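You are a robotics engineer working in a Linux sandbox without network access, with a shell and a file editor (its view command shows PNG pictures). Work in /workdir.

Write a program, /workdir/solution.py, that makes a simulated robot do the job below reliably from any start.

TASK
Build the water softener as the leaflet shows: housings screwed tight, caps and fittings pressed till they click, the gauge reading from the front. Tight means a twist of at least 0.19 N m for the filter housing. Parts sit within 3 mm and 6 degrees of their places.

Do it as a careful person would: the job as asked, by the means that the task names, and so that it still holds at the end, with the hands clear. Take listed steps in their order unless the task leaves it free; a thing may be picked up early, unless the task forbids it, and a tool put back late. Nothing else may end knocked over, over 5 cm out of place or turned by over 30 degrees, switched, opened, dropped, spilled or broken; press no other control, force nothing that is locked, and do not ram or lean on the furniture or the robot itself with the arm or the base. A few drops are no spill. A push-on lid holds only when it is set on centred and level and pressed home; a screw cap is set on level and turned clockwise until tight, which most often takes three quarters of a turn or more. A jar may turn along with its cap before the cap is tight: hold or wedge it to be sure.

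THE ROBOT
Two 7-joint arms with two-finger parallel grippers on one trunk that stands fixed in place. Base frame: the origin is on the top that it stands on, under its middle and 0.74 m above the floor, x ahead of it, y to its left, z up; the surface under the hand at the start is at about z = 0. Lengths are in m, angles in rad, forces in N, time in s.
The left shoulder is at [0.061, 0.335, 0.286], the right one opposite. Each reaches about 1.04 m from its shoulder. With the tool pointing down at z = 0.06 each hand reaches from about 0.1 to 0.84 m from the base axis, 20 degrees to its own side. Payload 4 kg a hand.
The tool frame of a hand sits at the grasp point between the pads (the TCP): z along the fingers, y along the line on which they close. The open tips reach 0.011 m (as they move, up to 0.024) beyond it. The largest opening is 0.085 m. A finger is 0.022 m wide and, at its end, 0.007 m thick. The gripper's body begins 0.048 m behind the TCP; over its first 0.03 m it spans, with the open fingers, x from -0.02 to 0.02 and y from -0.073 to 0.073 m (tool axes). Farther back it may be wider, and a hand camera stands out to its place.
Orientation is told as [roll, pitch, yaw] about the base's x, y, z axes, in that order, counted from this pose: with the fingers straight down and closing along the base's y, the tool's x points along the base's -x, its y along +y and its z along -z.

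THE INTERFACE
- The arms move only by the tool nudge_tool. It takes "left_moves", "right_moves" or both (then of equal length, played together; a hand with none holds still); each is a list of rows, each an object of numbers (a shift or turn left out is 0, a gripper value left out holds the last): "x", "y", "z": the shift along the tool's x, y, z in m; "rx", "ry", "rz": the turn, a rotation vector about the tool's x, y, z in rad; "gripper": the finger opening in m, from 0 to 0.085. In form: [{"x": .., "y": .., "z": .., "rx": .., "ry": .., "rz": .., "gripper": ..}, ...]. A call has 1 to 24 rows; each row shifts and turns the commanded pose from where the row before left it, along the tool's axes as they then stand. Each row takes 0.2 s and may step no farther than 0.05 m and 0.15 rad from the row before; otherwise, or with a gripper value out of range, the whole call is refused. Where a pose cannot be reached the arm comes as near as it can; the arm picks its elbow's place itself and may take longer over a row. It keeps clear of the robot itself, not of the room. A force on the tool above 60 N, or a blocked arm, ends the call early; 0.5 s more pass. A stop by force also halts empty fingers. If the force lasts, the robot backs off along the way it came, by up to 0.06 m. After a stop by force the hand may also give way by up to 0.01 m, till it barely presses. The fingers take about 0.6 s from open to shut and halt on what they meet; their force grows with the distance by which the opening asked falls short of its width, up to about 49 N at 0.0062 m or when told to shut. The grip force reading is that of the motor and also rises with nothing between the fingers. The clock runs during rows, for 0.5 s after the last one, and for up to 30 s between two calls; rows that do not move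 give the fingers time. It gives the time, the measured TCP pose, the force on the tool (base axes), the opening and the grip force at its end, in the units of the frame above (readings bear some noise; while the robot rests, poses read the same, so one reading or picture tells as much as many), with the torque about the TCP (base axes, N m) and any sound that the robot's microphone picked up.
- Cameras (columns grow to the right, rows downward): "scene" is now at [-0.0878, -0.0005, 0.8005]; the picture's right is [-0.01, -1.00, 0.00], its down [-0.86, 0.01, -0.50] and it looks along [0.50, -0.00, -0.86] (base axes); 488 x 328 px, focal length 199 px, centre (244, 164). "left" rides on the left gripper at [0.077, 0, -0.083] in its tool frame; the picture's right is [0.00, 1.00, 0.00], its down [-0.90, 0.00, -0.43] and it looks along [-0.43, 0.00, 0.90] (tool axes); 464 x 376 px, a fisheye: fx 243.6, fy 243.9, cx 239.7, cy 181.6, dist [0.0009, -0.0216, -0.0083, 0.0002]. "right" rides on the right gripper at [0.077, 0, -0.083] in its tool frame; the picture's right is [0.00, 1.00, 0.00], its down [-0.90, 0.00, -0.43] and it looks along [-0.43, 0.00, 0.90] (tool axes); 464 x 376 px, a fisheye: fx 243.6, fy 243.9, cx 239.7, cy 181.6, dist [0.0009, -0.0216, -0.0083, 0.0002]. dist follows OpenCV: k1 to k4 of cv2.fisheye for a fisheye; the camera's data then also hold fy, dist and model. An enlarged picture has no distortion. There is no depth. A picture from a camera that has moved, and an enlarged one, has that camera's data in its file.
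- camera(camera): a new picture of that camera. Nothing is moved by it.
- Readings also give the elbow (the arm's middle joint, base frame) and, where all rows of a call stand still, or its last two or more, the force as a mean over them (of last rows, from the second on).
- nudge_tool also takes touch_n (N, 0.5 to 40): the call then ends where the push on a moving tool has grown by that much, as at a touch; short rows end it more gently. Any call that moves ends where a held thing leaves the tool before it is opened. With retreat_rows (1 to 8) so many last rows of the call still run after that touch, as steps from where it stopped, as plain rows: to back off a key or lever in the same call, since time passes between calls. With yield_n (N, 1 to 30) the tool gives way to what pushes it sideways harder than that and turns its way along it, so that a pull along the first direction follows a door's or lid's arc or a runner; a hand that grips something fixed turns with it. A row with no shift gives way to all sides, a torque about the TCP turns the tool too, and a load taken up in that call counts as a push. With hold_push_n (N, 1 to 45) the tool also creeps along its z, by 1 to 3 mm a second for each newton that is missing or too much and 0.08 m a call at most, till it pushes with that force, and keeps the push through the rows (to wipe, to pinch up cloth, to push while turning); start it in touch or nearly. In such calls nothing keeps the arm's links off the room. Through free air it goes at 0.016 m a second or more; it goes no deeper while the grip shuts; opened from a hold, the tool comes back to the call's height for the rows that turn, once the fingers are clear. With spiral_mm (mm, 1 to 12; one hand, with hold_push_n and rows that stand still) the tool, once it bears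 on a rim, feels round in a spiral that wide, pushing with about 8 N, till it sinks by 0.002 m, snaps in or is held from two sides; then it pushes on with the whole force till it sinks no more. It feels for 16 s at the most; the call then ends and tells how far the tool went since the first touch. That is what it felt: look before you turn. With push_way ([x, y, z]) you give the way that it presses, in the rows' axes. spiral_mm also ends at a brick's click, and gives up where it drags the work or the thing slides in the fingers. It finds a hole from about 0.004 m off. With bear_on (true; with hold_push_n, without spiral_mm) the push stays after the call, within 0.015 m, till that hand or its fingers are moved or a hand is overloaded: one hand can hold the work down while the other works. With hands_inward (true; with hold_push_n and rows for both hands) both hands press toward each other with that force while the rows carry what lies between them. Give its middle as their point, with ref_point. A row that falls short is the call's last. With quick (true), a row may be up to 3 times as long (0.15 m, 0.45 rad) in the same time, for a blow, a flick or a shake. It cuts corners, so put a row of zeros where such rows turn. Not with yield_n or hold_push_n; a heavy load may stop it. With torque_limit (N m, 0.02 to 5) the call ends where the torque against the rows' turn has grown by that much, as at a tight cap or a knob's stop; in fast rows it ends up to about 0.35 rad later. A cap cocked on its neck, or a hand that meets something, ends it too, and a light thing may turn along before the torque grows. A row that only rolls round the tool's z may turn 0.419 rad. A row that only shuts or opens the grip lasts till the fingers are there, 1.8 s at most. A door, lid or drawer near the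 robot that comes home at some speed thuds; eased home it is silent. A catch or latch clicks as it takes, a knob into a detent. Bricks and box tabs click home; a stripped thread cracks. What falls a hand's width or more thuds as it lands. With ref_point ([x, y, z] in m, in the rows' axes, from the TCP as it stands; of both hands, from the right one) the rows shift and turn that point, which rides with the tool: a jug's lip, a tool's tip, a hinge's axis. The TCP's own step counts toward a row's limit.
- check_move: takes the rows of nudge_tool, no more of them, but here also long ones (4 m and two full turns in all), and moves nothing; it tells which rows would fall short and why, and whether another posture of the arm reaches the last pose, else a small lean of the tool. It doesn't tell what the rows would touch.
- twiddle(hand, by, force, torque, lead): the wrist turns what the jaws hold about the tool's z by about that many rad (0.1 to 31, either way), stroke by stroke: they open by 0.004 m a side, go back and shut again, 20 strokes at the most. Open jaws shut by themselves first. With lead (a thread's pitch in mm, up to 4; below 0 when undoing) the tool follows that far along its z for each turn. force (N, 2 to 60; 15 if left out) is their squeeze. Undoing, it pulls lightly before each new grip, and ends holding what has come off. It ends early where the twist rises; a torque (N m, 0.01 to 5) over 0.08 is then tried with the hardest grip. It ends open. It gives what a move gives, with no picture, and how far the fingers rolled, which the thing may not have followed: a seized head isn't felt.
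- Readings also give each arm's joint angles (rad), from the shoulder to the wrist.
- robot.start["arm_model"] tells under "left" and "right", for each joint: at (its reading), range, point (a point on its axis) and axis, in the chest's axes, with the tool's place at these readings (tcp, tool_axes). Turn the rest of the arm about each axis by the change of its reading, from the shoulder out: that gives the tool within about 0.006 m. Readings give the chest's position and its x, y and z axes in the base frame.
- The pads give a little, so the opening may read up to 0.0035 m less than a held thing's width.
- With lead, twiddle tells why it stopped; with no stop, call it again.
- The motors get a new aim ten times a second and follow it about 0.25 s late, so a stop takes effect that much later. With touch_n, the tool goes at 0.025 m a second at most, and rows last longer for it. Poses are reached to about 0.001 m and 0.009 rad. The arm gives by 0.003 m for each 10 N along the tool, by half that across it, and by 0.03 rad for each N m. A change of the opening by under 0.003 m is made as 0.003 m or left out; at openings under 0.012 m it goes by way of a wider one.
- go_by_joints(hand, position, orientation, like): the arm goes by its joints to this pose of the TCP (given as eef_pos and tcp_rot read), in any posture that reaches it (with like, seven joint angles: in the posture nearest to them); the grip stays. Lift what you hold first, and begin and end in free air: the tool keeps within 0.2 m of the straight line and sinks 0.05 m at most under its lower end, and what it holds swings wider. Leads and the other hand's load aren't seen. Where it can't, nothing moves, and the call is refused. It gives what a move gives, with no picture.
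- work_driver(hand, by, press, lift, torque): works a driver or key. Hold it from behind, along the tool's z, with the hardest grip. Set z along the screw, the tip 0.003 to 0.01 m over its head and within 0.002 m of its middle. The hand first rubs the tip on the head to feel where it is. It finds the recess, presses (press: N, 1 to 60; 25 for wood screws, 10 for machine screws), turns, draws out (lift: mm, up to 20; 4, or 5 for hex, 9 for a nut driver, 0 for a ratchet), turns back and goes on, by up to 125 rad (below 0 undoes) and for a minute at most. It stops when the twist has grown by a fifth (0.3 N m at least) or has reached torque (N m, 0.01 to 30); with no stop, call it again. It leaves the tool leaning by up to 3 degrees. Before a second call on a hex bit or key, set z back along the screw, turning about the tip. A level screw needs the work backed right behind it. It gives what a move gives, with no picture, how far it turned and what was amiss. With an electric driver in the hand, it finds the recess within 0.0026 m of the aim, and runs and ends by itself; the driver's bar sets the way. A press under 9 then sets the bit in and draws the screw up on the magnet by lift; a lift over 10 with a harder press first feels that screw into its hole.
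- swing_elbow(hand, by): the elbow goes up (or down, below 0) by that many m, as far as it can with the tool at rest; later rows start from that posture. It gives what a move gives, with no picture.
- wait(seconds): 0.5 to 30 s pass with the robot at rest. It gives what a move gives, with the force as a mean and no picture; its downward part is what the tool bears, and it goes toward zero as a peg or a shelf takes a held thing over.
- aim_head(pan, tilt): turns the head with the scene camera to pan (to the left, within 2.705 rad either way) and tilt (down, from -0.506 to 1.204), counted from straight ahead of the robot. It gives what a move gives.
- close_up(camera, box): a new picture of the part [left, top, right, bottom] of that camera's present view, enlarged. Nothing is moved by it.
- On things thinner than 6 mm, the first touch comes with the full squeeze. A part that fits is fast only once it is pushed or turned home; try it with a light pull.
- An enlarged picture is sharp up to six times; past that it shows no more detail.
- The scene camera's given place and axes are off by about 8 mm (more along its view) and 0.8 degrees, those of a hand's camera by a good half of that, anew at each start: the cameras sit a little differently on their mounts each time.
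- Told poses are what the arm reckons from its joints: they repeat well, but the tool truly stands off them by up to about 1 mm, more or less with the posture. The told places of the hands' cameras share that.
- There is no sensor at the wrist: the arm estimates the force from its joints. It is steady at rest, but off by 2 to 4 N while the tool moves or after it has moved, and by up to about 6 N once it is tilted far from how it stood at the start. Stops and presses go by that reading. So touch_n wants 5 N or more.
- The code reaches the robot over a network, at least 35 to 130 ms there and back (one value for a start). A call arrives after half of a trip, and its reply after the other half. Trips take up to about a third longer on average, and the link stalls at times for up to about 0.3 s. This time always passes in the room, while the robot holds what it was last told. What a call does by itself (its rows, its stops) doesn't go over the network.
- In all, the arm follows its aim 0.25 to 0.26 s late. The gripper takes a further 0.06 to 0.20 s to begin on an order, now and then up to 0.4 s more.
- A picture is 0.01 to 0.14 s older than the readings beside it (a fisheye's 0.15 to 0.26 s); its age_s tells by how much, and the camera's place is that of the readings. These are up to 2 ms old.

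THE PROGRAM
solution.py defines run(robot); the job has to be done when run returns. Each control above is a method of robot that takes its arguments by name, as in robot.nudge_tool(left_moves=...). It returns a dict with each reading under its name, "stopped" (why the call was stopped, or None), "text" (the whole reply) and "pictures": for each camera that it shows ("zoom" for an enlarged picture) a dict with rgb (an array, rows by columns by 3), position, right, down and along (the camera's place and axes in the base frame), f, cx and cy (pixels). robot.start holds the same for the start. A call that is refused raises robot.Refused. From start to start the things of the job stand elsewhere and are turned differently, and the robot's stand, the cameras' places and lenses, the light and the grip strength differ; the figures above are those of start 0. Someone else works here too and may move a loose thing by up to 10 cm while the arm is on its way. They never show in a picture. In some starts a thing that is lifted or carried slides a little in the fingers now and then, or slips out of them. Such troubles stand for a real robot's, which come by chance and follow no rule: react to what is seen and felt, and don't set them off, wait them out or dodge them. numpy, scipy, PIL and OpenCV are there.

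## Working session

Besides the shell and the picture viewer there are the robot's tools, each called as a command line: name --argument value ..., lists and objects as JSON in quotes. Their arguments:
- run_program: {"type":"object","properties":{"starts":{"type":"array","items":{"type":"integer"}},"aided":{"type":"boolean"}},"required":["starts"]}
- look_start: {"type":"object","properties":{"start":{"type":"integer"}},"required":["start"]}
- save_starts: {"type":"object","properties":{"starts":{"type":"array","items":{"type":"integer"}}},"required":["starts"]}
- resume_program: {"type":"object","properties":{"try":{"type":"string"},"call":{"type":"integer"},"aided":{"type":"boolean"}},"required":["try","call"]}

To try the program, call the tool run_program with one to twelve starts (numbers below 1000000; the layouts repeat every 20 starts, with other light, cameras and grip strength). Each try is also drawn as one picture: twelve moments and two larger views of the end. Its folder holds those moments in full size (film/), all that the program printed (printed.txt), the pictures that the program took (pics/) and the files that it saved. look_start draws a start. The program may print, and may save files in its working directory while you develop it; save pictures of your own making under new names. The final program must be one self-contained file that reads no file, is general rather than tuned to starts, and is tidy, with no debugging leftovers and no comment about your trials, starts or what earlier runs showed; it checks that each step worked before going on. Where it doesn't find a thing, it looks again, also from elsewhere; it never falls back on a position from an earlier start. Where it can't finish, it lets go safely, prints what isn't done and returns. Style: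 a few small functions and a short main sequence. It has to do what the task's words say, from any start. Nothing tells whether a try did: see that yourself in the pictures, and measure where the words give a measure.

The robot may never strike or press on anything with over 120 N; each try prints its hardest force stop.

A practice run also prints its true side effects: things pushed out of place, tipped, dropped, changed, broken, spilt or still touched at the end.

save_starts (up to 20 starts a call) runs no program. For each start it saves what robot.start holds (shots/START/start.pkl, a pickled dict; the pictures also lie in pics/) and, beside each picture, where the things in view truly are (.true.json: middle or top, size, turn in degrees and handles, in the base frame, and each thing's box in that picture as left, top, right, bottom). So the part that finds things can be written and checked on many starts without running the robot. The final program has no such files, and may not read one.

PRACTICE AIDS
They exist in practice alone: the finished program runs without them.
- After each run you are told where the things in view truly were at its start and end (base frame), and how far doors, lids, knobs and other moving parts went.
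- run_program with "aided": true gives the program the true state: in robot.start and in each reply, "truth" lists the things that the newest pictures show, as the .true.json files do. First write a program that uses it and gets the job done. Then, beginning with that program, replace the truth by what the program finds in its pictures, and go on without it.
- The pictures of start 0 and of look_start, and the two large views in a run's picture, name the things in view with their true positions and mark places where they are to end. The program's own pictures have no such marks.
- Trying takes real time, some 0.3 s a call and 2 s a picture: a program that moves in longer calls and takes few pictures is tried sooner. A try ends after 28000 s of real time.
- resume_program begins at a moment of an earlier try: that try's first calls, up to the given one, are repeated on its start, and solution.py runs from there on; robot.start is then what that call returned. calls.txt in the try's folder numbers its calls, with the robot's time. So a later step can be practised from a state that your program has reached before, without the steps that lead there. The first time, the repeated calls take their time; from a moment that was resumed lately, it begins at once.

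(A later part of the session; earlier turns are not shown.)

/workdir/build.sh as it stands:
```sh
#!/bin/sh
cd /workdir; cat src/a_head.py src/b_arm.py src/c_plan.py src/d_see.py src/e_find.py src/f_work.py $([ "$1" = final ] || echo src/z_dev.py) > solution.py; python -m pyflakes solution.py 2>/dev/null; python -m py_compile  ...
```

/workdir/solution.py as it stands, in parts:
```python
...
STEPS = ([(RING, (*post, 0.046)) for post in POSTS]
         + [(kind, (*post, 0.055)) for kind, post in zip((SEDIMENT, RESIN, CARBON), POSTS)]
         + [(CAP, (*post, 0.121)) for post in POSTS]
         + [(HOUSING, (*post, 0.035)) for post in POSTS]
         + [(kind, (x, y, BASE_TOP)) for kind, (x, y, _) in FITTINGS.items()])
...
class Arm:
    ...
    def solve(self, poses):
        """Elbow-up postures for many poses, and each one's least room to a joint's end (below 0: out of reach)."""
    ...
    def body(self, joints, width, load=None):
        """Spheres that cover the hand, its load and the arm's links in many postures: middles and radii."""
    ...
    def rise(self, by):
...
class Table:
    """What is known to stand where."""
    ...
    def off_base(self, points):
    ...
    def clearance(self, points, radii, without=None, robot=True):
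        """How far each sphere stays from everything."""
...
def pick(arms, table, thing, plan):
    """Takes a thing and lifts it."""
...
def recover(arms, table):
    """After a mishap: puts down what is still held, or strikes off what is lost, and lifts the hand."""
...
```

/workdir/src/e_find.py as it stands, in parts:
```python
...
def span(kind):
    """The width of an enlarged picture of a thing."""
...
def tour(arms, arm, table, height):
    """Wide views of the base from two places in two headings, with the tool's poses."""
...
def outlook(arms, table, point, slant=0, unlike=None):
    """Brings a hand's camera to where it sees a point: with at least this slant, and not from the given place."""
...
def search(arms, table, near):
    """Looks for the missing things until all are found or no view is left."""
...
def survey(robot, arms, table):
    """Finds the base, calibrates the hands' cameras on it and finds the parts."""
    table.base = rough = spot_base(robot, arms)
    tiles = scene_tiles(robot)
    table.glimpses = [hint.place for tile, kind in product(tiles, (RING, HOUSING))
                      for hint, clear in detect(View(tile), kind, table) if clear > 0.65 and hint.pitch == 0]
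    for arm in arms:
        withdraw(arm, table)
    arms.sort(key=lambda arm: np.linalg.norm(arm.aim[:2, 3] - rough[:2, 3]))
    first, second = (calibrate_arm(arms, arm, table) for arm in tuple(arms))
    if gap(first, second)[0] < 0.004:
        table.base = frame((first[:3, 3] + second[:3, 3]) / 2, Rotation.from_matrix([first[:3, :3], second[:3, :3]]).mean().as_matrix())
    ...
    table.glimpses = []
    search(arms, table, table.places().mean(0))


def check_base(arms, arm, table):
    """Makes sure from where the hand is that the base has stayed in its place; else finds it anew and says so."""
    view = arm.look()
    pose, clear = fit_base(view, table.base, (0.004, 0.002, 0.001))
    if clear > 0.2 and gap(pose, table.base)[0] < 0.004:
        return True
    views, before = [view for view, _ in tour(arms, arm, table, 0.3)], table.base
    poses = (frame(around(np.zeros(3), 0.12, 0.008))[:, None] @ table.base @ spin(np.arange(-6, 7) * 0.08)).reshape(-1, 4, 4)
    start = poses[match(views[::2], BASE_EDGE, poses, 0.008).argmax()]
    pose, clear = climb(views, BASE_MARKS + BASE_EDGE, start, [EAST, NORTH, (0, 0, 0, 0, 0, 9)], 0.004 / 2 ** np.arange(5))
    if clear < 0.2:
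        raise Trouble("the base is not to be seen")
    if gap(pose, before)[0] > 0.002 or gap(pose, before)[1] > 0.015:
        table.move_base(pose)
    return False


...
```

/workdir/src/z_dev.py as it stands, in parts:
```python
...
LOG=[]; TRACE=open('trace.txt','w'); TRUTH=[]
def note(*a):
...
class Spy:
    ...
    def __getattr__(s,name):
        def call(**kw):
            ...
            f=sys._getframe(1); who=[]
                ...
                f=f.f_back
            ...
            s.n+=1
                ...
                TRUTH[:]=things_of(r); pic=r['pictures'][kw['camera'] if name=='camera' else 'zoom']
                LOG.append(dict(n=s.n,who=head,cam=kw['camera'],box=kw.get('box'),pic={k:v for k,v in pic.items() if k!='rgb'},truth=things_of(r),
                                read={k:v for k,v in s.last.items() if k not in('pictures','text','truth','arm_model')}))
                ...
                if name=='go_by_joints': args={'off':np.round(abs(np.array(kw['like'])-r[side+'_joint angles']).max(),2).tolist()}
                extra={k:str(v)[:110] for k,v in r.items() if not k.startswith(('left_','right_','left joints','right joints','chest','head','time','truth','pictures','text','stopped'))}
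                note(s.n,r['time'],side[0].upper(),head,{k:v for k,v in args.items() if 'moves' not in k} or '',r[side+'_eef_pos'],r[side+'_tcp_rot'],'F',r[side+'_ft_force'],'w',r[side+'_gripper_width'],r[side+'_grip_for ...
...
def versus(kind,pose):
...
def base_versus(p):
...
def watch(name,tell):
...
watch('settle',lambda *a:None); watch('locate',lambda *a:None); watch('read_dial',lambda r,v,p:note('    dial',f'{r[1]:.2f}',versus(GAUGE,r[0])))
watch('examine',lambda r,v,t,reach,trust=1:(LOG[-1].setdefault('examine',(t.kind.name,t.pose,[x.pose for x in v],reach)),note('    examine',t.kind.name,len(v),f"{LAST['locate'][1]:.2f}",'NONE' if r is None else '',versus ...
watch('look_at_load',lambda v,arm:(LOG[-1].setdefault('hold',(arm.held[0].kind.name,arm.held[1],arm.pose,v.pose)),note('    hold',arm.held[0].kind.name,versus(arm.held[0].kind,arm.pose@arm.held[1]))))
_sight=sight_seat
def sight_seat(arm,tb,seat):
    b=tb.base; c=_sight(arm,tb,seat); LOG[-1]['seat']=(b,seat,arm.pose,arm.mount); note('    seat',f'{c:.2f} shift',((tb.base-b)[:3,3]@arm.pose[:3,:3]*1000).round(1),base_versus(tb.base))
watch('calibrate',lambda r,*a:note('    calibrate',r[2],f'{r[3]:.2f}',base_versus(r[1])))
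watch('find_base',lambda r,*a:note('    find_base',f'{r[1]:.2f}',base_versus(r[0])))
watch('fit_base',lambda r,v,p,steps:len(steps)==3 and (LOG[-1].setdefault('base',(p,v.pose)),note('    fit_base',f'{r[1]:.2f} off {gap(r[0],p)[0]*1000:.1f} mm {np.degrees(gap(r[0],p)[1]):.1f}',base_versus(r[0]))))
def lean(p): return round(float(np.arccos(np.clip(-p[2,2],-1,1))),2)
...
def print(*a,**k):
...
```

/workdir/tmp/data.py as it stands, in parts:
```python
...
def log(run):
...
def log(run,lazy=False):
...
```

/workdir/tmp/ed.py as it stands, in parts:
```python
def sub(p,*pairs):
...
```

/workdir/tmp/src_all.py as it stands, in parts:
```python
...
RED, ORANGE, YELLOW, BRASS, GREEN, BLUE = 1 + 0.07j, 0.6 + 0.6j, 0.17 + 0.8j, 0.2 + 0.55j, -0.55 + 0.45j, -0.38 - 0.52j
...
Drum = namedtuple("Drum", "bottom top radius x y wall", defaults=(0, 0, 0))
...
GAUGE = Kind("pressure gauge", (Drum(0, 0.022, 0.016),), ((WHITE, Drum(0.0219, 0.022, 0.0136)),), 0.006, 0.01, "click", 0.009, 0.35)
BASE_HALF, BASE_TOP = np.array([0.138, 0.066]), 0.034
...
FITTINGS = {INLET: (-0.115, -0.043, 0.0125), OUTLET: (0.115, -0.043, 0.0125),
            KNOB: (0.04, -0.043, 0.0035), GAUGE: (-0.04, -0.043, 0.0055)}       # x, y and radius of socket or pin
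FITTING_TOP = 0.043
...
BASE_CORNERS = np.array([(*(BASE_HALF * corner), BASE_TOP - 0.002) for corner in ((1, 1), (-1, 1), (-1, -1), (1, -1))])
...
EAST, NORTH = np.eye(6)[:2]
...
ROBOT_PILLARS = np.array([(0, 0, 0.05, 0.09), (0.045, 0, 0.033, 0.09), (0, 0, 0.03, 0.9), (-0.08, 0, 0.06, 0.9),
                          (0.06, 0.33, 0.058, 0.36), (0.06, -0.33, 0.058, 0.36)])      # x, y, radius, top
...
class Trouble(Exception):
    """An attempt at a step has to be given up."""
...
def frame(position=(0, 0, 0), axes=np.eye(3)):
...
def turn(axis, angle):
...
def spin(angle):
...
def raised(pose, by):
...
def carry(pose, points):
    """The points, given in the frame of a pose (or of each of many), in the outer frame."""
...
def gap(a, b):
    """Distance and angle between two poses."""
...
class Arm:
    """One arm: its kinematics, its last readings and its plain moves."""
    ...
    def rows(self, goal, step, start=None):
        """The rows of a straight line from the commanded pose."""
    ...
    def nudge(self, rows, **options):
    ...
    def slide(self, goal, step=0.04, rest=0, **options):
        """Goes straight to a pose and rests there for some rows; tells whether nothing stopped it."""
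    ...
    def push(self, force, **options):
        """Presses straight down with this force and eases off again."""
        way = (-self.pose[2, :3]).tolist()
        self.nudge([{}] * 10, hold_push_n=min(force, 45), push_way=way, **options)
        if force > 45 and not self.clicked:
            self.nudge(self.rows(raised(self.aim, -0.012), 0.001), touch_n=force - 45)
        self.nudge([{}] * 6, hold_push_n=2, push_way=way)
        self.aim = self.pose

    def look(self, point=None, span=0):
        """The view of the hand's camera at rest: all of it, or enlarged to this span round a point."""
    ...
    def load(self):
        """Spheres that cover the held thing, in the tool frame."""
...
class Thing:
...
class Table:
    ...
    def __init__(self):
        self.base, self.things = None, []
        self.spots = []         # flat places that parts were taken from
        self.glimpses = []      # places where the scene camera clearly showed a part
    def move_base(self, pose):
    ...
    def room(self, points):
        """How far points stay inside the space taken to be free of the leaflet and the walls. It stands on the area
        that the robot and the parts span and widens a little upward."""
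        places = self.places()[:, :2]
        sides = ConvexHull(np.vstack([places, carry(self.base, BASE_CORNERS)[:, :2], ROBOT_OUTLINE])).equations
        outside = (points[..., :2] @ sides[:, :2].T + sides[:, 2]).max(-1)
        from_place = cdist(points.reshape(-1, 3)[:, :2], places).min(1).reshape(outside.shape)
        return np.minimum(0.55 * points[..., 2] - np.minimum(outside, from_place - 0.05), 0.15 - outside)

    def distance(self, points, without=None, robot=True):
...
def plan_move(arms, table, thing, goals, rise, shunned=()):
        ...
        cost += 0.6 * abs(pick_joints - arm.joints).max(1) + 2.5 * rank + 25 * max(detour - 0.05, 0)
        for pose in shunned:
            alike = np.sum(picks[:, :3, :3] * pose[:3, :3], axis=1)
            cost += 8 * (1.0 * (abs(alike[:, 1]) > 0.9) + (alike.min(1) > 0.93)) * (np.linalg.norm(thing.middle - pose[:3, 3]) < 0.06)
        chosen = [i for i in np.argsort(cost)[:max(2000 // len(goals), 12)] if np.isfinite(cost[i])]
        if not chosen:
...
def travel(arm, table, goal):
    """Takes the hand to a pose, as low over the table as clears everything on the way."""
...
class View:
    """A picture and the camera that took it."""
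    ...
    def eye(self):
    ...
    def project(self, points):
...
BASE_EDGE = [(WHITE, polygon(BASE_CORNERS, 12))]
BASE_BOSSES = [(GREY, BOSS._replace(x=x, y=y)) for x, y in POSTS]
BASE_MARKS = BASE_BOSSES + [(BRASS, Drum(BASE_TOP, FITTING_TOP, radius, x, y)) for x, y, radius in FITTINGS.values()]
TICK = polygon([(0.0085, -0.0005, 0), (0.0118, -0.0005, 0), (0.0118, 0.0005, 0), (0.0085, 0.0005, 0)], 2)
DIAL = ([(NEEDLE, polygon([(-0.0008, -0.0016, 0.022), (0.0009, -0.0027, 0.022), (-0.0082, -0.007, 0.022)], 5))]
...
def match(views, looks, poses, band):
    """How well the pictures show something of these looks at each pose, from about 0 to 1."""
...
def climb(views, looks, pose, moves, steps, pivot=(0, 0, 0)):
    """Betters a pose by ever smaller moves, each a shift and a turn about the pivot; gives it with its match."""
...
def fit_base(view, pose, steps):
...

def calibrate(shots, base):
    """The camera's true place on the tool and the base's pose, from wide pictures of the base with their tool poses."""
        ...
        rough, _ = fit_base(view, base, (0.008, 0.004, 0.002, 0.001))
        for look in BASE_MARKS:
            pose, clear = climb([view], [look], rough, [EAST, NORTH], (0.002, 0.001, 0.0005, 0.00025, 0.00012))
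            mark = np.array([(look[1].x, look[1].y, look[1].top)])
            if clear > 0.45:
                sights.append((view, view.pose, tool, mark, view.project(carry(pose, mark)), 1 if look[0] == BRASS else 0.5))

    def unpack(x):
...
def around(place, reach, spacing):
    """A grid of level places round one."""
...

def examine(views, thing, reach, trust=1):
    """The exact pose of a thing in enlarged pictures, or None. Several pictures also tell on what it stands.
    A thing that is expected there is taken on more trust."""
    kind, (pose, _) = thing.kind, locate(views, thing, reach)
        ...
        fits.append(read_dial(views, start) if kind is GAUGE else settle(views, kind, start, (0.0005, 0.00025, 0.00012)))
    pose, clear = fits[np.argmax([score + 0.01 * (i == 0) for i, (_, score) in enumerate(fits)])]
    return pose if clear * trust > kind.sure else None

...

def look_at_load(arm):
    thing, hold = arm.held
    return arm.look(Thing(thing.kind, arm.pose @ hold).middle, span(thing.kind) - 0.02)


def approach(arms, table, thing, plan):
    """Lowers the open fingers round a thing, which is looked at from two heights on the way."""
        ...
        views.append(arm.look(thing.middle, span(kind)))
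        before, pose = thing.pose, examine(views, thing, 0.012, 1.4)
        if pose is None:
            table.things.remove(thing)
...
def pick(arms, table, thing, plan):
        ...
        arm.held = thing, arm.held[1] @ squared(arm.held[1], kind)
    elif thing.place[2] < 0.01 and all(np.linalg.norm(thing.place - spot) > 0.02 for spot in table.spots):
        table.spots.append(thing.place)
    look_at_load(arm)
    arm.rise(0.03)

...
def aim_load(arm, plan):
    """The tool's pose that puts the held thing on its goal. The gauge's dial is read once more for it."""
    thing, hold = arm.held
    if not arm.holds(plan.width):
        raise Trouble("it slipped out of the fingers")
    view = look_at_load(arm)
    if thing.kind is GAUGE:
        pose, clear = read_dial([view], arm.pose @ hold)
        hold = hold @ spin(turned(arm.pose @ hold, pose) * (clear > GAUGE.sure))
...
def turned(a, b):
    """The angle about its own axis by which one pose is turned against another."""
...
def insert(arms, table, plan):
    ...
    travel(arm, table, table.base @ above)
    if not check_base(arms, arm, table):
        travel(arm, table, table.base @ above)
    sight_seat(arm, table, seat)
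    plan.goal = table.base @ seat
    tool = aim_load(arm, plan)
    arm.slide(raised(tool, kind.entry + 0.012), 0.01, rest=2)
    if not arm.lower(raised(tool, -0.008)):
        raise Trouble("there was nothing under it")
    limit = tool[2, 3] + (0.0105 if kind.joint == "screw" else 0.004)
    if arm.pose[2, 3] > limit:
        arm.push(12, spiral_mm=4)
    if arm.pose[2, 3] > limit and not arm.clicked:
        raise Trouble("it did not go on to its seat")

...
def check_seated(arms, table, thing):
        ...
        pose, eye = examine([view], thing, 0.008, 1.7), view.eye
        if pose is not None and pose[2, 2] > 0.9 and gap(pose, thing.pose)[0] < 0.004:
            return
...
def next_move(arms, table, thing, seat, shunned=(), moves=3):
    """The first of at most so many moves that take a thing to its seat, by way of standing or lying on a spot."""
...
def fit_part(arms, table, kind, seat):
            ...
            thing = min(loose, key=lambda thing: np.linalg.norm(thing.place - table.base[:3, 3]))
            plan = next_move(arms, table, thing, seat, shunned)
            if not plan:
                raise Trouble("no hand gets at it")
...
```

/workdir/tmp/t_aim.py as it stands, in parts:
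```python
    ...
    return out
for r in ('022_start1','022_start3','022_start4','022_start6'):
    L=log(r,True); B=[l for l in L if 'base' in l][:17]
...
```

```bash
cd /workdir/tmp && cat ed.py; cat > e1.py <<'E'
from ed import sub
sub('c_plan','''        that the robot and the parts span and widens a little upward."""
        places = self.places()[:, :2]
''','''        that the robot and the parts span, widens a little upward and takes in the elbows' ways round the shoulders."""
        places, flat, height = self.places()[:, :2], points.reshape(-1, 3)[:, :2], points[..., 2]
''','''        from_place = cdist(points.reshape(-1, 3)[:, :2], places).min(1).reshape(outside.shape)
        return np.minimum(0.55 * points[..., 2] - np.minimum(outside, from_place - 0.05), 0.15 - outside)
''','''        from_place, from_shoulder = (cdist(flat, some).min(1).reshape(height.shape) for some in (places, ROBOT_PILLARS[-2:, :2]))
        over_table = np.minimum(0.55 * height - np.minimum(outside, from_place - 0.05), 0.15 - outside)
        return np.maximum(over_table, np.minimum(0.38 - from_shoulder, height - 0.4))
''','''        for pose in shunned:
            alike = np.sum(picks[:, :3, :3] * pose[:3, :3], axis=1)
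            cost += 8 * (1.0 * (abs(alike[:, 1]) > 0.9) + (alike.min(1) > 0.93)) * (np.linalg.norm(thing.middle - pose[:3, 3]) < 0.06)
''','''        for pose in shunned:
            cost[(abs(picks[:, :3, 1] @ pose[:3, 1]) > 0.9) & (np.linalg.norm(picks[:, :2, 3] - pose[:2, 3], axis=1) < 0.03)] = np.inf
''')
sub('d_see','''BASE_MARKS = BASE_BOSSES + [(BRASS, Drum(BASE_TOP, FITTING_TOP, radius, x, y)) for x, y, radius in FITTINGS.values()]
''','''BASE_BRASS = [(BRASS, Drum(BASE_TOP, FITTING_TOP, radius, x, y)) for x, y, radius in FITTINGS.values()]
BASE_MARKS = BASE_BOSSES + BASE_BRASS
''','''def calibrate(shots, base):''','''def sight_marks(view, base, marks, least):
    """Those of the base's marks that a view shows this clearly, each as its place on the base and in the room."""
    for colour, drum in marks:
        pose, clear = climb([view], [(colour, drum)], base, [EAST, NORTH], 0.002 / 2 ** np.arange(5))
        mark = np.array([(drum.x, drum.y, drum.top)])
        if clear > least:
            yield colour, mark, carry(pose, mark)


def refine_base(views, base, rough):
    """The base's pose by its sockets and pins, sought round a rough pose, and how many of them agree with it."""
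    sights = [(mark, place, view.eye[2] ** 2 / np.sum((place - view.eye) ** 2))
              for view in views for _, mark, place in sight_marks(view, rough, BASE_BRASS, 0.55)]

    def moved(x):
        return base @ frame((*x[:2], 0), turn("z", x[2]))

    def misses(x):
        return np.ravel([weight * (carry(moved(x), mark) - place)[0, :2] / 0.0005 for mark, place, weight in sights])

    x = least_squares(lambda x: np.r_[misses(x), x / (0.002, 0.002, 0.02)], np.zeros(3), loss="soft_l1", x_scale=0.001).x
    return moved(x), np.sum(np.hypot(*misses(x).reshape(-1, 2).T) < 2)


def calibrate(shots, base):''','''        for look in BASE_MARKS:
            pose, clear = climb([view], [look], rough, [EAST, NORTH], (0.002, 0.001, 0.0005, 0.00025, 0.00012))
            mark = np.array([(look[1].x, look[1].y, look[1].top)])
            if clear > 0.45:
                sights.append((view, view.pose, tool, mark, view.project(carry(pose, mark)), 1 if look[0] == BRASS else 0.5))
''','''        sights += [(view, view.pose, tool, mark, view.project(place), 1 if colour == BRASS else 0.5)
                   for colour, mark, place in sight_marks(view, rough, BASE_MARKS, 0.45)]
''','''def examine(views, thing, reach, trust=1):
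    """The exact pose of a thing in enlarged pictures, or None. Several pictures also tell on what it stands.
    A thing that is expected there is taken on more trust."""''','''def examine(views, thing, reach, trust=1, doubt=0.01):
    """The exact pose of a thing in enlarged pictures, or None. A thing that is expected there is taken on more trust.
    Several pictures also tell on what it stands, if they show it beyond doubt."""''','score + 0.01 * (i == 0) for i, (_, score) in enumerate(fits)])]\n    return pose if','score + doubt * (i == 0) for i, (_, score) in enumerate(fits)])]\n    return pose if')
s=open('../src/e_find.py').read(); s=s[:s.index('def check_base')]+'''def check_base(arms, arm, table):
    """Corrects the base's pose from where the hand is; if that shows too little, the hand goes round to find it."""
    view = arm.look()
    pose, marks = refine_base([view], table.base, fit_base(view, table.base, (0.004, 0.002, 0.001))[0])
    if marks < 1 + (abs(carry(pose, BASE_CORNERS) - carry(table.base, BASE_CORNERS)).max() > 0.001):
        views = [view for view, _ in tour(arms, arm, table, 0.28)]
        poses = (frame(around(np.zeros(3), 0.12, 0.008))[:, None] @ table.base @ spin(np.arange(-6, 7) * 0.08)).reshape(-1, 4, 4)
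        start = poses[match(views[::2], BASE_EDGE, poses, 0.008).argmax()]
        rough, _ = climb(views, BASE_MARKS + BASE_EDGE, start, [EAST, NORTH, (0, 0, 0, 0, 0, 9)], (0.004, 0.002, 0.001))
        pose, marks = refine_base(views, rough, rough)
        if marks < 3:
            raise Trouble("the base is not to be seen")
    table.move_base(pose)
'''
s=s.replace('''    search(arms, table, table.places().mean(0))
''','''    search(arms, table, table.places().mean(0))
    table.spots = [thing.place for thing in table.things if thing.pitch == 0]
''')
open('../src/e_find.py','w').write(s)
sub('c_plan','# flat places that parts were taken from','# flat places on which parts were found standing')
sub('f_work','''def look_at_load(arm):
    thing, hold = arm.held
    return arm.look(Thing(thing.kind, arm.pose @ hold).middle, span(thing.kind) - 0.02)


''','','''        before, pose = thing.pose, examine(views, thing, 0.012, 1.4)
''','''        on_spot = any(np.linalg.norm(thing.place - spot) < 0.02 for spot in table.spots)
        before, pose = thing.pose, examine(views, thing, 0.012, 1.4, 0.12 if on_spot else 0.01)
''','''    elif thing.place[2] < 0.01 and all(np.linalg.norm(thing.place - spot) > 0.02 for spot in table.spots):
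        table.spots.append(thing.place)
    look_at_load(arm)
''','','''    """The tool's pose that puts the held thing on its goal. The gauge's dial is read once more for it."""
''','''    """The tool's pose that puts the held thing on its goal, after a look whether it has slid down or turned."""
''','''    view = look_at_load(arm)
    if thing.kind is GAUGE:
''','''    view = arm.look(Thing(thing.kind, arm.pose @ hold).middle, span(thing.kind) - 0.02)
    sunk = frame(np.outer(np.arange(-3, 40), (0, 0, -0.001))) @ arm.pose @ hold
    scores = match([view], thing.kind.looks, sunk, 0.0012)
    if scores.max() > scores[:6].max() + 0.17:
        hold = np.linalg.inv(arm.pose) @ sunk[scores.argmax()]
    if thing.kind is GAUGE:
''','''    if not check_base(arms, arm, table):
        travel(arm, table, table.base @ above)
    sight_seat(arm, table, seat)
    plan.goal = table.base @ seat
    tool = aim_load(arm, plan)
    arm.slide(raised(tool, kind.entry + 0.012), 0.01, rest=2)
''','''    check_base(arms, arm, table)
    if gap(arm.pose, table.base @ above)[0] > 0.012:
        travel(arm, table, table.base @ above)
    plan.goal = table.base @ seat
    tool = aim_load(arm, plan)
    arm.slide(raised(tool, max(arm.pose[2, 3] - tool[2, 3], kind.entry + 0.012)), 0.01, rest=1)
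''','''    limit = tool[2, 3] + (0.0105 if kind.joint == "screw" else 0.004)
    if arm.pose[2, 3] > limit:
        arm.push(12, spiral_mm=4)
    if arm.pose[2, 3] > limit and not arm.clicked:
''','''    limit = tool[2, 3] + {"rest": 0.007, "click": 0.005, "screw": 0.0105}[kind.joint]
    if arm.pose[2, 3] > limit:
        arm.push(8 if kind.joint == "rest" else 12, spiral_mm=4)
    if arm.pose[2, 3] > limit and not arm.clicked:
''','gap(pose, thing.pose)[0] < 0.004','gap(pose, thing.pose)[0] < 0.007','''            plan = next_move(arms, table, thing, seat, shunned)
''','''            plan = next_move(arms, table, thing, seat, shunned) or next_move(arms, table, thing, seat)
''')
sub('b_arm','''        self.nudge([{}] * 10, hold_push_n=min(force, 45), push_way=way, **options)
        if force > 45 and not self.clicked:
            self.nudge(self.rows(raised(self.aim, -0.012), 0.001), touch_n=force - 45)
        self.nudge([{}] * 6, hold_push_n=2, push_way=way)
''','''        reply = self.nudge([{}] * 10, hold_push_n=min(force, 45), push_way=way, **options)
        if force > 45 and not self.clicked:
            reply = self.nudge(self.rows(raised(self.aim, -0.012), 0.001), touch_n=force - 45)
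        if "limit" not in str(reply["stopped"]):
            self.nudge([{}] * 6, hold_push_n=2, push_way=way)
''')
s=open('../src/z_dev.py').read()
a=s.index("watch('look_at_load'"); b=s.index("watch('calibrate'")
s=s[:a]+'''_aim=aim_load
def aim_load(arm,plan):
    h=arm.held[1]; r=_aim(arm,plan); k=arm.held[0].kind; LOG[-1]['hold']=(k.name,h,arm.pose,arm.pose@arm.mount@arm.camera)
    note('    hold',k.name,f'sunk {gap(h,arm.held[1])[0]*1000:.0f}',versus(k,arm.pose@arm.held[1])); return r
watch('refine_base',lambda r,v,b,rough:note('    refine',len(v),'marks',r[1],f'off {gap(r[0],b)[0]*1000:.1f} mm {np.degrees(gap(r[0],b)[1]):.1f}',base_versus(r[0])))
'''+s[b:]
s=s.replace("lambda r,v,t,reach,trust=1:","lambda r,v,t,reach,*a:")
s=s.replace("""(LOG[-1].setdefault('base',(p,v.pose)),note('    fit_base',f'{r[1]:.2f} off {gap(r[0],p)[0]*1000:.1f} mm {np.degrees(gap(r[0],p)[1]):.1f}',base_versus(r[0]))))""","LOG[-1].setdefault('base',(p,v.pose)))")
s=s.replace("'truth','pictures','text','stopped'))","'truth','pictures','text','stopped','stops so far'))")
s=s.replace("pic={k:v for k,v in pic.items() if k!='rgb'},","pic={k:v for k,v in pic.items() if k!='rgb'},mounts={a.side:a.mount for a in ARMS},")
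s=s.replace("LAST={}\n","LAST={}; ARMS=[]\n_init=Arm.__init__\nArm.__init__=lambda s,*a:(ARMS.append(s),_init(s,*a))[1]\n")
open('../src/z_dev.py','w').write(s)
E
python e1.py; cd ..; ./build.sh; cd tmp; python dbg3.py | grep -v glimpses
cat > t_ref.py <<'E'
from t_base import *
for r in ('022_start1','022_start3','022_start4','022_start6'):
    L=log(r,True); B=[l for l in L if 'base' in l][:17]
    base=ref=[l['plan'] for l in L if 'plan' in l][0]['base']; out=[]
    for l in B:
        p,vp=l['base']; v=View(load(l)); v.pose=vp
        seat=[x['plan']['seat'] for x in L[:l['i']+1] if 'plan' in x][-1]
        b,m=refine_base([v],base,fit_base(v,base,(0.004,0.002,0.001))[0]); mv=abs(carry(b,BASE_CORNERS)-carry(base,BASE_CORNERS)).max()
        ok=m>=1+(mv>0.001)
        out.append(f"{m}{'' if ok else 'X'}:{((carry(b,[seat])-carry(ref,[seat]))[0,:2]*1000).round(1)}")
        if ok: base=b
    print(r,' '.join(out).replace('  ',' '),np.degrees(gap(base,ref)[1]))
E
python t_ref.py
```

```text
def sub(p,*pairs):
    p='/workdir/src/'+p+'.py'; s=open(p).read()
    for a,b in zip(pairs[::2],pairs[1::2]):
        assert s.count(a)==1,(p,a,s.count(a)); s=s.replace(a,b)
    open(p,'w').write(s)
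left [0.45 0.09 0.27] 0.0293938418631131 13 47 [0.45 0.15 0.31]
right [ 0.42 -0.35  0.31] 0.0303115997350177 45 47 [ 0.36 -0.4   0.62]
left [0.46 0.03 0.36] 0.05723084275358133 43 47 [0.3  0.2  0.66]
right [ 0.38 -0.26  0.33] 0.07728330249355514 46 47 [ 0.14 -0.45  0.53]
left [0.45 0.08 0.28] 0.0034830278476280993 14 47 [0.45 0.13 0.35]
right [ 0.35 -0.3   0.35] 0.07353330391877538 46 47 [ 0.11 -0.47  0.53]
left [0.4  0.37 0.32] 0.052259328338362936 46 47 [0.13 0.49 0.5 ]
right [0.38 0.02 0.31] 0.12404389129112323 46 47 [ 0.14 -0.25  0.54]
022_start1 2:[0.5 0.2] 3:[0.2 0.3] 3:[0.2 0.3] 2:[0.2 0.2] 3:[ 0.5 -0. ] 4:[ 0.2 -0. ] 2:[0.5 0.1] 3:[ 0.3 -0.2] 4:[0.5 0.1] 0.019397853766435408
022_start3 3:[ 0.3 -0. ] 3:[ 0.2 -0.2] 2:[ 0.1 -0.3] 2:[0.5 0.1] 2:[ 0.4 -0.1] 4:[0.6 0.3] 2:[ 0.7 -0. ] 2:[0.7 0.1] 3:[ 0.5 -0.4] 2:[ 0.7 -0.1] 3:[ 0.6 -0. ] 3:[ 0.5 -0.2] 3:[ 0.5 -0.1] 2:[0.7 0. ] 3:[ 0.9 -0.3] 3:[ 0.7 -0.3] 0.09409676311487189
022_start4 4:[0.3 0.2] 3:[-0. -0.1] 4:[-0.1 0.4] 4:[-0.  0.3] 4:[-0.  0.4] 3:[1.2 0.7] 3:[ 0.4 -0. ] 2:[ 0.1 -0.2] 1X:[-0.7 -0.6] 3:[0.1 0.9] 2:[-1.1 0.9] 3:[-0.9 5.3] 4:[-5.2 -4.1] 3:[2.9 5.2] 3:[0.4 2.7] 2:[-2.5 -0.9] 3.0830415894826513
022_start6 3:[0.1 1. ] 3:[ 0.6 -0.1] 3:[-0.7 -1.6] 1X:[-0.6 -0.9] 1X:[-0.3 -1. ] 1:[-0.4 -1.2] 1X:[-0.2 -0.4] 2:[ 0.4 -1.2] 2:[-0.4 -1. ] 2:[ 0.1 -0.8] 3:[ 0.1 -0.4] 2:[1.2 0.8] 1:[1.2 1.2] 4:[ 1.4 -0.3] 0.21368139450714405
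```

```bash
cd /workdir && sed -i 's/BASE_CORNERS)).max() > 0.001)/BASE_CORNERS)).max() > 0.0016)/' src/e_find.py && cat > src/x_drop.py <<'E'
def let_fall(arms,table,plan,rng):
    arm=plan.arm; thing=arm.held[0]
    goal=raised(plan.goal@np.linalg.inv(arm.held[1]),thing.kind.entry+0.03); start=arm.aim
    f=rng.uniform(0.1,0.95); p=start[:3,3]*(1-f)+goal[:3,3]*f
    for axes in (start[:3,:3],goal[:3,:3]):
        mid=frame(p,axes)
        if arm.solve(mid[None])[1][0]>0: break
    while mid[2,3]<0.3 and table.clearance(*arm.body(arm.solve(mid[None])[0],0.07,arm.load()),thing,False).min()<0.02: mid=raised(mid,0.01)
    travel(arm,table,mid)
    d=(goal[:3,3]-start[:3,3])*(1,1,0); d=d/np.linalg.norm(d)*0.018
    rows=arm.rows(frame(d)@arm.aim,0.007); rows[0]['gripper']=min(arm.width+0.008,0.085)
    at=Thing(thing.kind,arm.pose@arm.held[1]).middle; held,arm.held=arm.held,None
    arm.nudge(rows+[{}]*4); arm.aim=arm.pose; arm.held=held
    note('DROP',thing.kind.name,at); return at
def _run(robot):
    arms,table=[Arm(robot,'left'),Arm(robot,'right')],Table()
    survey(robot,arms,table); rng=np.random.default_rng(int(table.base[0,3]*1e4)); gone=[]
    for i in (6,7,14,15,8,9,3,5,0,10,4):
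        kind,seat=STEPS[i]
        try:
            thing=min([t for t in table.things if t.kind is kind and t not in gone],key=lambda t:np.linalg.norm(t.place-table.base[:3,3]))
            plan=next_move(arms,table,thing,seat); pick(arms,table,thing,plan)
            at=let_fall(arms,table,plan,rng); arm=plan.arm; arm.held=None; table.things.remove(thing)
            arm.rise(0.05); found=None; eye=None
            for k in range(3):
                v=outlook(arms,table,at*(1,1,0)+(0,0,0.02),0.3,eye).look(); eye=v.eye
                ts=[t for t in TRUTH if t['name']==kind.name and all(np.linalg.norm(o.middle-t['centre'])>0.012 for o in table.things if o.kind is kind)]
                if ts: found=ts[0]; break
            if not found:
                a=outlook(arms,table,at*(1,1,0)+(0,0,0.02),0.3); a.look(at*(1,1,0),0.25)
                ts=[t for t in TRUTH if t['name']==kind.name and all(np.linalg.norm(o.middle-t['centre'])>0.012 for o in table.things if o.kind is kind)]
                if not ts: note('FELL',kind.name,'unseen'); continue
                found=ts[0]
            c=np.array(found['centre']); note('FELL',kind.name,'from',at.round(3),'went',round(float(np.linalg.norm((c-at)[:2])),3),found['centre'],found['tilt'],found['yaw'],'off base',round(float(table.off_base(c)),3))
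            eye=None
            for k in range(2):
                a=outlook(arms,table,c,0.3*k,eye); v=a.look(); LOG[-1]['wide']=(kind.name,found,v.pose); eye=v.eye
                v=a.look(c,span(kind)+0.03); LOG[-1]['fell']=(kind.name,found,v.pose)
            t=Thing(kind,frame(c-(0,0,kind.height/2))); table.things.append(t); gone.append(t)
        except Trouble as e:
            print(kind.name,e); recover(arms,table)
E
./build.sh; cat src/x_drop.py >> solution.py; python -m py_compile solution.py
```

```text
(no output)
```

run_program --starts '[0,2,5,7,9]' --aided true

```text
start 0: the program ran to its end; ended at 616 s after 474 calls; force stops 0; side effects: none; picture: runs/023_start0/film.png
truly, at the start (base frame, m): softener base middle [0.409, -0.153, 0.043], turned 131.0 degrees; sealing ring middle [0.177, -0.014, 0.009], turned -45.0 degrees; sediment cartridge middle [0.269, 0.078, 0.041], turned -45.0 degrees; sealing ring middle [0.124, 0.039, 0.009], turned -45.0 degrees; resin cartridge middle [0.216, 0.131, 0.041], turned -45.0 degrees; sealing ring middle [0.071, 0.092, 0.009], turned -45.0 degrees; carbon cartridge middle [0.163, 0.184, 0.041], turned -45.0 degrees; cartridge cap middle [0.221, 0.03, 0.011], turned -45.0 degrees; filter housing middle [0.662, -0.309, 0.06], turned -49.0 degrees; cartridge cap middle [0.168, 0.083, 0.011], turned -45.0 degrees; filter housing middle [0.73, -0.372, 0.06], turned -49.0 degrees; cartridge cap middle [0.115, 0.136, 0.011], turned -45.0 degrees; filter housing middle [0.75, -0.265, 0.06], turned -49.0 degrees; inlet nipple middle [0.398, -0.375, 0.009], turned -60.0 degrees; outlet nipple middle [0.458, -0.426, 0.009], turned 97.0 degrees; pressure gauge middle [0.66, -0.443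, 0.015], turned -49.0 degrees
truly, at the end (base frame, m): softener base middle [0.409, -0.153, 0.043], turned 131.0 degrees; sealing ring middle [0.248, -0.201, 0.005], turned 154.0 degrees; sediment cartridge middle [0.452, -0.199, 0.051], turned 79.0 degrees; sealing ring middle [0.124, 0.039, 0.009], turned -45.0 degrees; resin cartridge middle [0.234, -0.065, 0.018], turned -52.0 degrees; sealing ring middle [0.071, 0.092, 0.009], turned -45.0 degrees; carbon cartridge middle [0.32, 0.027, 0.017], turned -29.0 degrees; cartridge cap middle [0.261, -0.083, 0.007], turned 7.0 degrees; filter housing middle [0.67, -0.321, 0.032], turned 98.0 degrees; cartridge cap middle [0.215, 0.027, 0.011], turned -45.0 degrees; filter housing middle [0.73, -0.372, 0.06], turned -49.0 degrees; cartridge cap middle [0.381, 0.082, 0.012], turned 45.0 degrees; filter housing middle [0.757, -0.265, 0.06], turned -47.0 degrees; inlet nipple middle [0.398, -0.375, 0.009], turned -60.0 degrees; outlet nipple middle [0.458, -0.426, 0.009], turned 97.0 degrees; pressure gauge middle [0.554, -0.269, 0.011], turned -25.0 degrees
filter housing it is no longer where it was

start 2: the program ran to its end; ended at 452 s after 344 calls; force stops 0; side effects: none; picture: runs/023_start2/film.png
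truly, at the start (base frame, m): softener base middle [0.433, -0.192, 0.043], turned -175.0 degrees; sealing ring middle [0.177, -0.014, 0.009], turned -45.0 degrees; sediment cartridge middle [0.269, 0.078, 0.041], turned -45.0 degrees; sealing ring middle [0.124, 0.039, 0.009], turned -45.0 degrees; resin cartridge middle [0.216, 0.131, 0.041], turned -45.0 degrees; sealing ring middle [0.071, 0.092, 0.009], turned -45.0 degrees; carbon cartridge middle [0.163, 0.184, 0.041], turned -45.0 degrees; cartridge cap middle [0.221, 0.03, 0.011], turned -45.0 degrees; filter housing middle [0.685, -0.311, 0.06], turned -48.0 degrees; cartridge cap middle [0.168, 0.083, 0.011], turned -45.0 degrees; filter housing middle [0.754, -0.373, 0.06], turned -48.0 degrees; cartridge cap middle [0.115, 0.136, 0.011], turned -45.0 degrees; filter housing middle [0.773, -0.266, 0.06], turned -48.0 degrees; inlet nipple middle [0.47, -0.479, 0.009], turned -19.0 degrees; outlet nipple middle [0.523, -0.454, 0.009], turned -176.0 degrees; pressure gauge middle [0.684, -0.445, 0.015], turned -48.0 degrees
truly, at the end (base frame, m): softener base middle [0.433, -0.192, 0.043], turned -175.0 degrees; sealing ring middle [0.422, -0.153, 0.039], turned -45.0 degrees; sediment cartridge middle [0.271, -0.038, 0.018], turned -45.0 degrees; sealing ring middle [0.124, 0.039, 0.009], turned -45.0 degrees; resin cartridge middle [0.354, 0.011, 0.018], turned -150.0 degrees; sealing ring middle [0.071, 0.092, 0.009], turned -45.0 degrees; carbon cartridge middle [0.204, 0.046, 0.022], turned 41.0 degrees; cartridge cap middle [0.487, -0.18, 0.041], turned -146.0 degrees; filter housing middle [0.676, -0.367, 0.033], turned 19.0 degrees; cartridge cap middle [0.24, -0.001, 0.015], turned -45.0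 degrees; filter housing middle [0.753, -0.377, 0.06], turned -41.0 degrees; cartridge cap middle [0.27, -0.078, 0.007], turned 145.0 degrees; filter housing middle [0.773, -0.266, 0.06], turned -48.0 degrees; inlet nipple middle [0.47, -0.479, 0.009], turned -19.0 degrees; outlet nipple middle [0.523, -0.454, 0.009], turned -176.0 degrees; pressure gauge middle [0.684, -0.46, 0.015], turned -38.0 degrees
pressure gauge it slipped out of the fingers
filter housing it is no longer where it was

start 5: the program ran to its end; ended at 464 s after 372 calls; force stops 0; side effects: none; picture: runs/023_start5/film.png
truly, at the start (base frame, m): softener base middle [0.394, -0.177, 0.043], turned -37.0 degrees; sealing ring middle [0.177, -0.014, 0.009], turned -45.0 degrees; sediment cartridge middle [0.269, 0.078, 0.041], turned -45.0 degrees; sealing ring middle [0.124, 0.039, 0.009], turned -45.0 degrees; resin cartridge middle [0.216, 0.131, 0.041], turned -45.0 degrees; sealing ring middle [0.071, 0.092, 0.009], turned -45.0 degrees; carbon cartridge middle [0.163, 0.184, 0.041], turned -45.0 degrees; cartridge cap middle [0.221, 0.03, 0.011], turned -45.0 degrees; filter housing middle [0.626, -0.322, 0.06], turned -45.0 degrees; cartridge cap middle [0.168, 0.083, 0.011], turned -45.0 degrees; filter housing middle [0.698, -0.38, 0.06], turned -45.0 degrees; cartridge cap middle [0.115, 0.136, 0.011], turned -45.0 degrees; filter housing middle [0.711, -0.272, 0.06], turned -45.0 degrees; inlet nipple middle [0.392, -0.37, 0.009], turned -164.0 degrees; outlet nipple middle [0.564, -0.417, 0.013], turned -90.0 degrees; pressure gauge middle [0.633, -0.456, 0.015], turned -45.0 degrees
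truly, at the end (base frame, m): softener base middle [0.394, -0.177, 0.043], turned -37.0 degrees; sealing ring middle [0.211, -0.102, 0.005], turned -100.0 degrees; sediment cartridge middle [0.272, 0.181, 0.022], turned -108.0 degrees; sealing ring middle [0.121, 0.038, 0.009], turned -44.0 degrees; resin cartridge middle [0.189, 0.153, 0.022], turned 117.0 degrees; sealing ring middle [0.057, 0.099, 0.009], turned -39.0 degrees; carbon cartridge middle [0.13, 0.089, 0.022], turned -33.0 degrees; cartridge cap middle [0.397, 0.068, 0.012], turned 45.0 degrees; filter housing middle [0.601, -0.364, 0.033], turned 44.0 degrees; cartridge cap middle [0.289, -0.018, 0.007], turned -159.0 degrees; cartridge cap middle [0.558, -0.102, 0.012], turned 22.0 degrees; filter housing middle [0.701, -0.295, 0.033], turned -129.0 degrees; inlet nipple middle [0.392, -0.37, 0.009], turned -164.0 degrees; outlet nipple middle [0.615, -0.483, 0.013], turned 55.0 degrees; blending knob middle [0.503, -0.311, 0.01], turned -46.0 degrees; parts tray middle [0.202, 0.117, 0.006], turned -45.0 degrees

start 7: the program ran to its end; ended at 449 s after 356 calls; force stops 0; side effects: none; picture: runs/023_start7/film.png
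truly, at the start (base frame, m): softener base middle [0.393, 0.164, 0.043], turned 72.0 degrees; sealing ring middle [0.552, 0.389, 0.009], turned -135.0 degrees; sediment cartridge middle [0.643, 0.297, 0.041], turned -135.0 degrees; sealing ring middle [0.605, 0.442, 0.009], turned -135.0 degrees; resin cartridge middle [0.697, 0.35, 0.041], turned -135.0 degrees; sealing ring middle [0.658, 0.495, 0.009], turned -135.0 degrees; carbon cartridge middle [0.75, 0.403, 0.041], turned -135.0 degrees; cartridge cap middle [0.595, 0.345, 0.011], turned -135.0 degrees; filter housing middle [0.219, -0.078, 0.06], turned -126.0 degrees; cartridge cap middle [0.648, 0.398, 0.011], turned -135.0 degrees; filter housing middle [0.173, -0.158, 0.06], turned -126.0 degrees; cartridge cap middle [0.701, 0.451, 0.011], turned -135.0 degrees; filter housing middle [0.281, -0.154, 0.06], turned -126.0 degrees; inlet nipple middle [0.152, 0.144, 0.009], turned 76.0 degrees; outlet nipple middle [0.132, 0.013, 0.012], turned -50.0 degrees; pressure gauge middle [0.087, -0.105, 0.015], turned -126.0 degrees
truly, at the end (base frame, m): softener base middle [0.393, 0.164, 0.043], turned 72.0 degrees; sealing ring middle [0.546, 0.375, 0.009], turned 46.0 degrees; sediment cartridge middle [0.509, 0.162, 0.018], turned -108.0 degrees; sealing ring middle [0.605, 0.442, 0.009], turned -135.0 degrees; resin cartridge middle [0.527, 0.288, 0.017], turned -131.0 degrees; sealing ring middle [0.658, 0.495, 0.009], turned -135.0 degrees; carbon cartridge middle [0.595, 0.369, 0.022], turned 127.0 degrees; cartridge cap middle [0.505, 0.251, 0.007], turned -123.0 degrees; filter housing middle [0.409, -0.044, 0.029], turned 135.0 degrees; cartridge cap middle [0.524, 0.329, 0.007], turned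 -139.0 degrees; filter housing middle [0.171, -0.158, 0.06], turned -126.0 degrees; cartridge cap middle [0.457, 0.302, 0.012], turned 52.0 degrees; filter housing middle [0.23, -0.191, 0.032], turned 0.0 degrees; inlet nipple middle [0.152, 0.144, 0.009], turned 76.0 degrees; outlet nipple middle [0.131, 0.013, 0.013], turned -50.0 degrees; pressure gauge middle [0.259, -0.025, 0.016], turned -36.0 degrees

start 9: the program ran to its end; ended at 444 s after 349 calls; force stops 0; side effects: none; picture: runs/023_start9/film.png
truly, at the start (base frame, m): softener base middle [0.27, 0.13, 0.043], turned -12.0 degrees; sealing ring middle [0.215, 0.315, 0.009], turned -90.0 degrees; sediment cartridge middle [0.345, 0.315, 0.041], turned -90.0 degrees; sealing ring middle [0.215, 0.39, 0.009], turned -90.0 degrees; resin cartridge middle [0.345, 0.39, 0.041], turned -90.0 degrees; sealing ring middle [0.215, 0.465, 0.009], turned -90.0 degrees; carbon cartridge middle [0.345, 0.465, 0.041], turned -90.0 degrees; cartridge cap middle [0.277, 0.315, 0.011], turned -90.0 degrees; filter housing middle [0.352, -0.249, 0.06], turned -95.0 degrees; cartridge cap middle [0.277, 0.39, 0.011], turned -90.0 degrees; filter housing middle [0.354, -0.342, 0.06], turned -95.0 degrees; cartridge cap middle [0.277, 0.465, 0.011], turned -90.0 degrees; filter housing middle [0.445, -0.282, 0.06], turned -95.0 degrees; inlet nipple middle [0.184, -0.092, 0.009], turned 54.0 degrees; outlet nipple middle [0.131, -0.169, 0.009], turned -143.0 degrees; pressure gauge middle [0.254, -0.341, 0.015], turned -95.0 degrees
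truly, at the end (base frame, m): softener base middle [0.27, 0.13, 0.043], turned -12.0 degrees; sealing ring middle [0.203, 0.237, 0.005], turned 61.0 degrees; sediment cartridge middle [0.28, 0.223, 0.035], turned -87.0 degrees; sealing ring middle [0.215, 0.39, 0.009], turned -90.0 degrees; resin cartridge middle [0.314, 0.289, 0.041], turned -90.0 degrees; sealing ring middle [0.215, 0.465, 0.009], turned -90.0 degrees; carbon cartridge middle [0.334, 0.224, 0.018], turned -153.0 degrees; cartridge cap middle [0.255, 0.291, 0.011], turned -161.0 degrees; filter housing middle [0.304, -0.128, 0.056], turned -97.0 degrees; cartridge cap middle [0.277, 0.361, 0.011], turned -90.0 degrees; filter housing middle [0.354, -0.342, 0.06], turned -95.0 degrees; cartridge cap middle [0.347, 0.289, 0.016], turned -10.0 degrees; filter housing middle [0.38, -0.118, 0.056], turned -34.0 degrees; inlet nipple middle [0.184, -0.092, 0.009], turned 54.0 degrees; outlet nipple middle [0.131, -0.169, 0.009], turned -143.0 degrees; pressure gauge middle [0.239, -0.007, 0.011], turned -89.0 degrees
blending knob the arm did not get there
```

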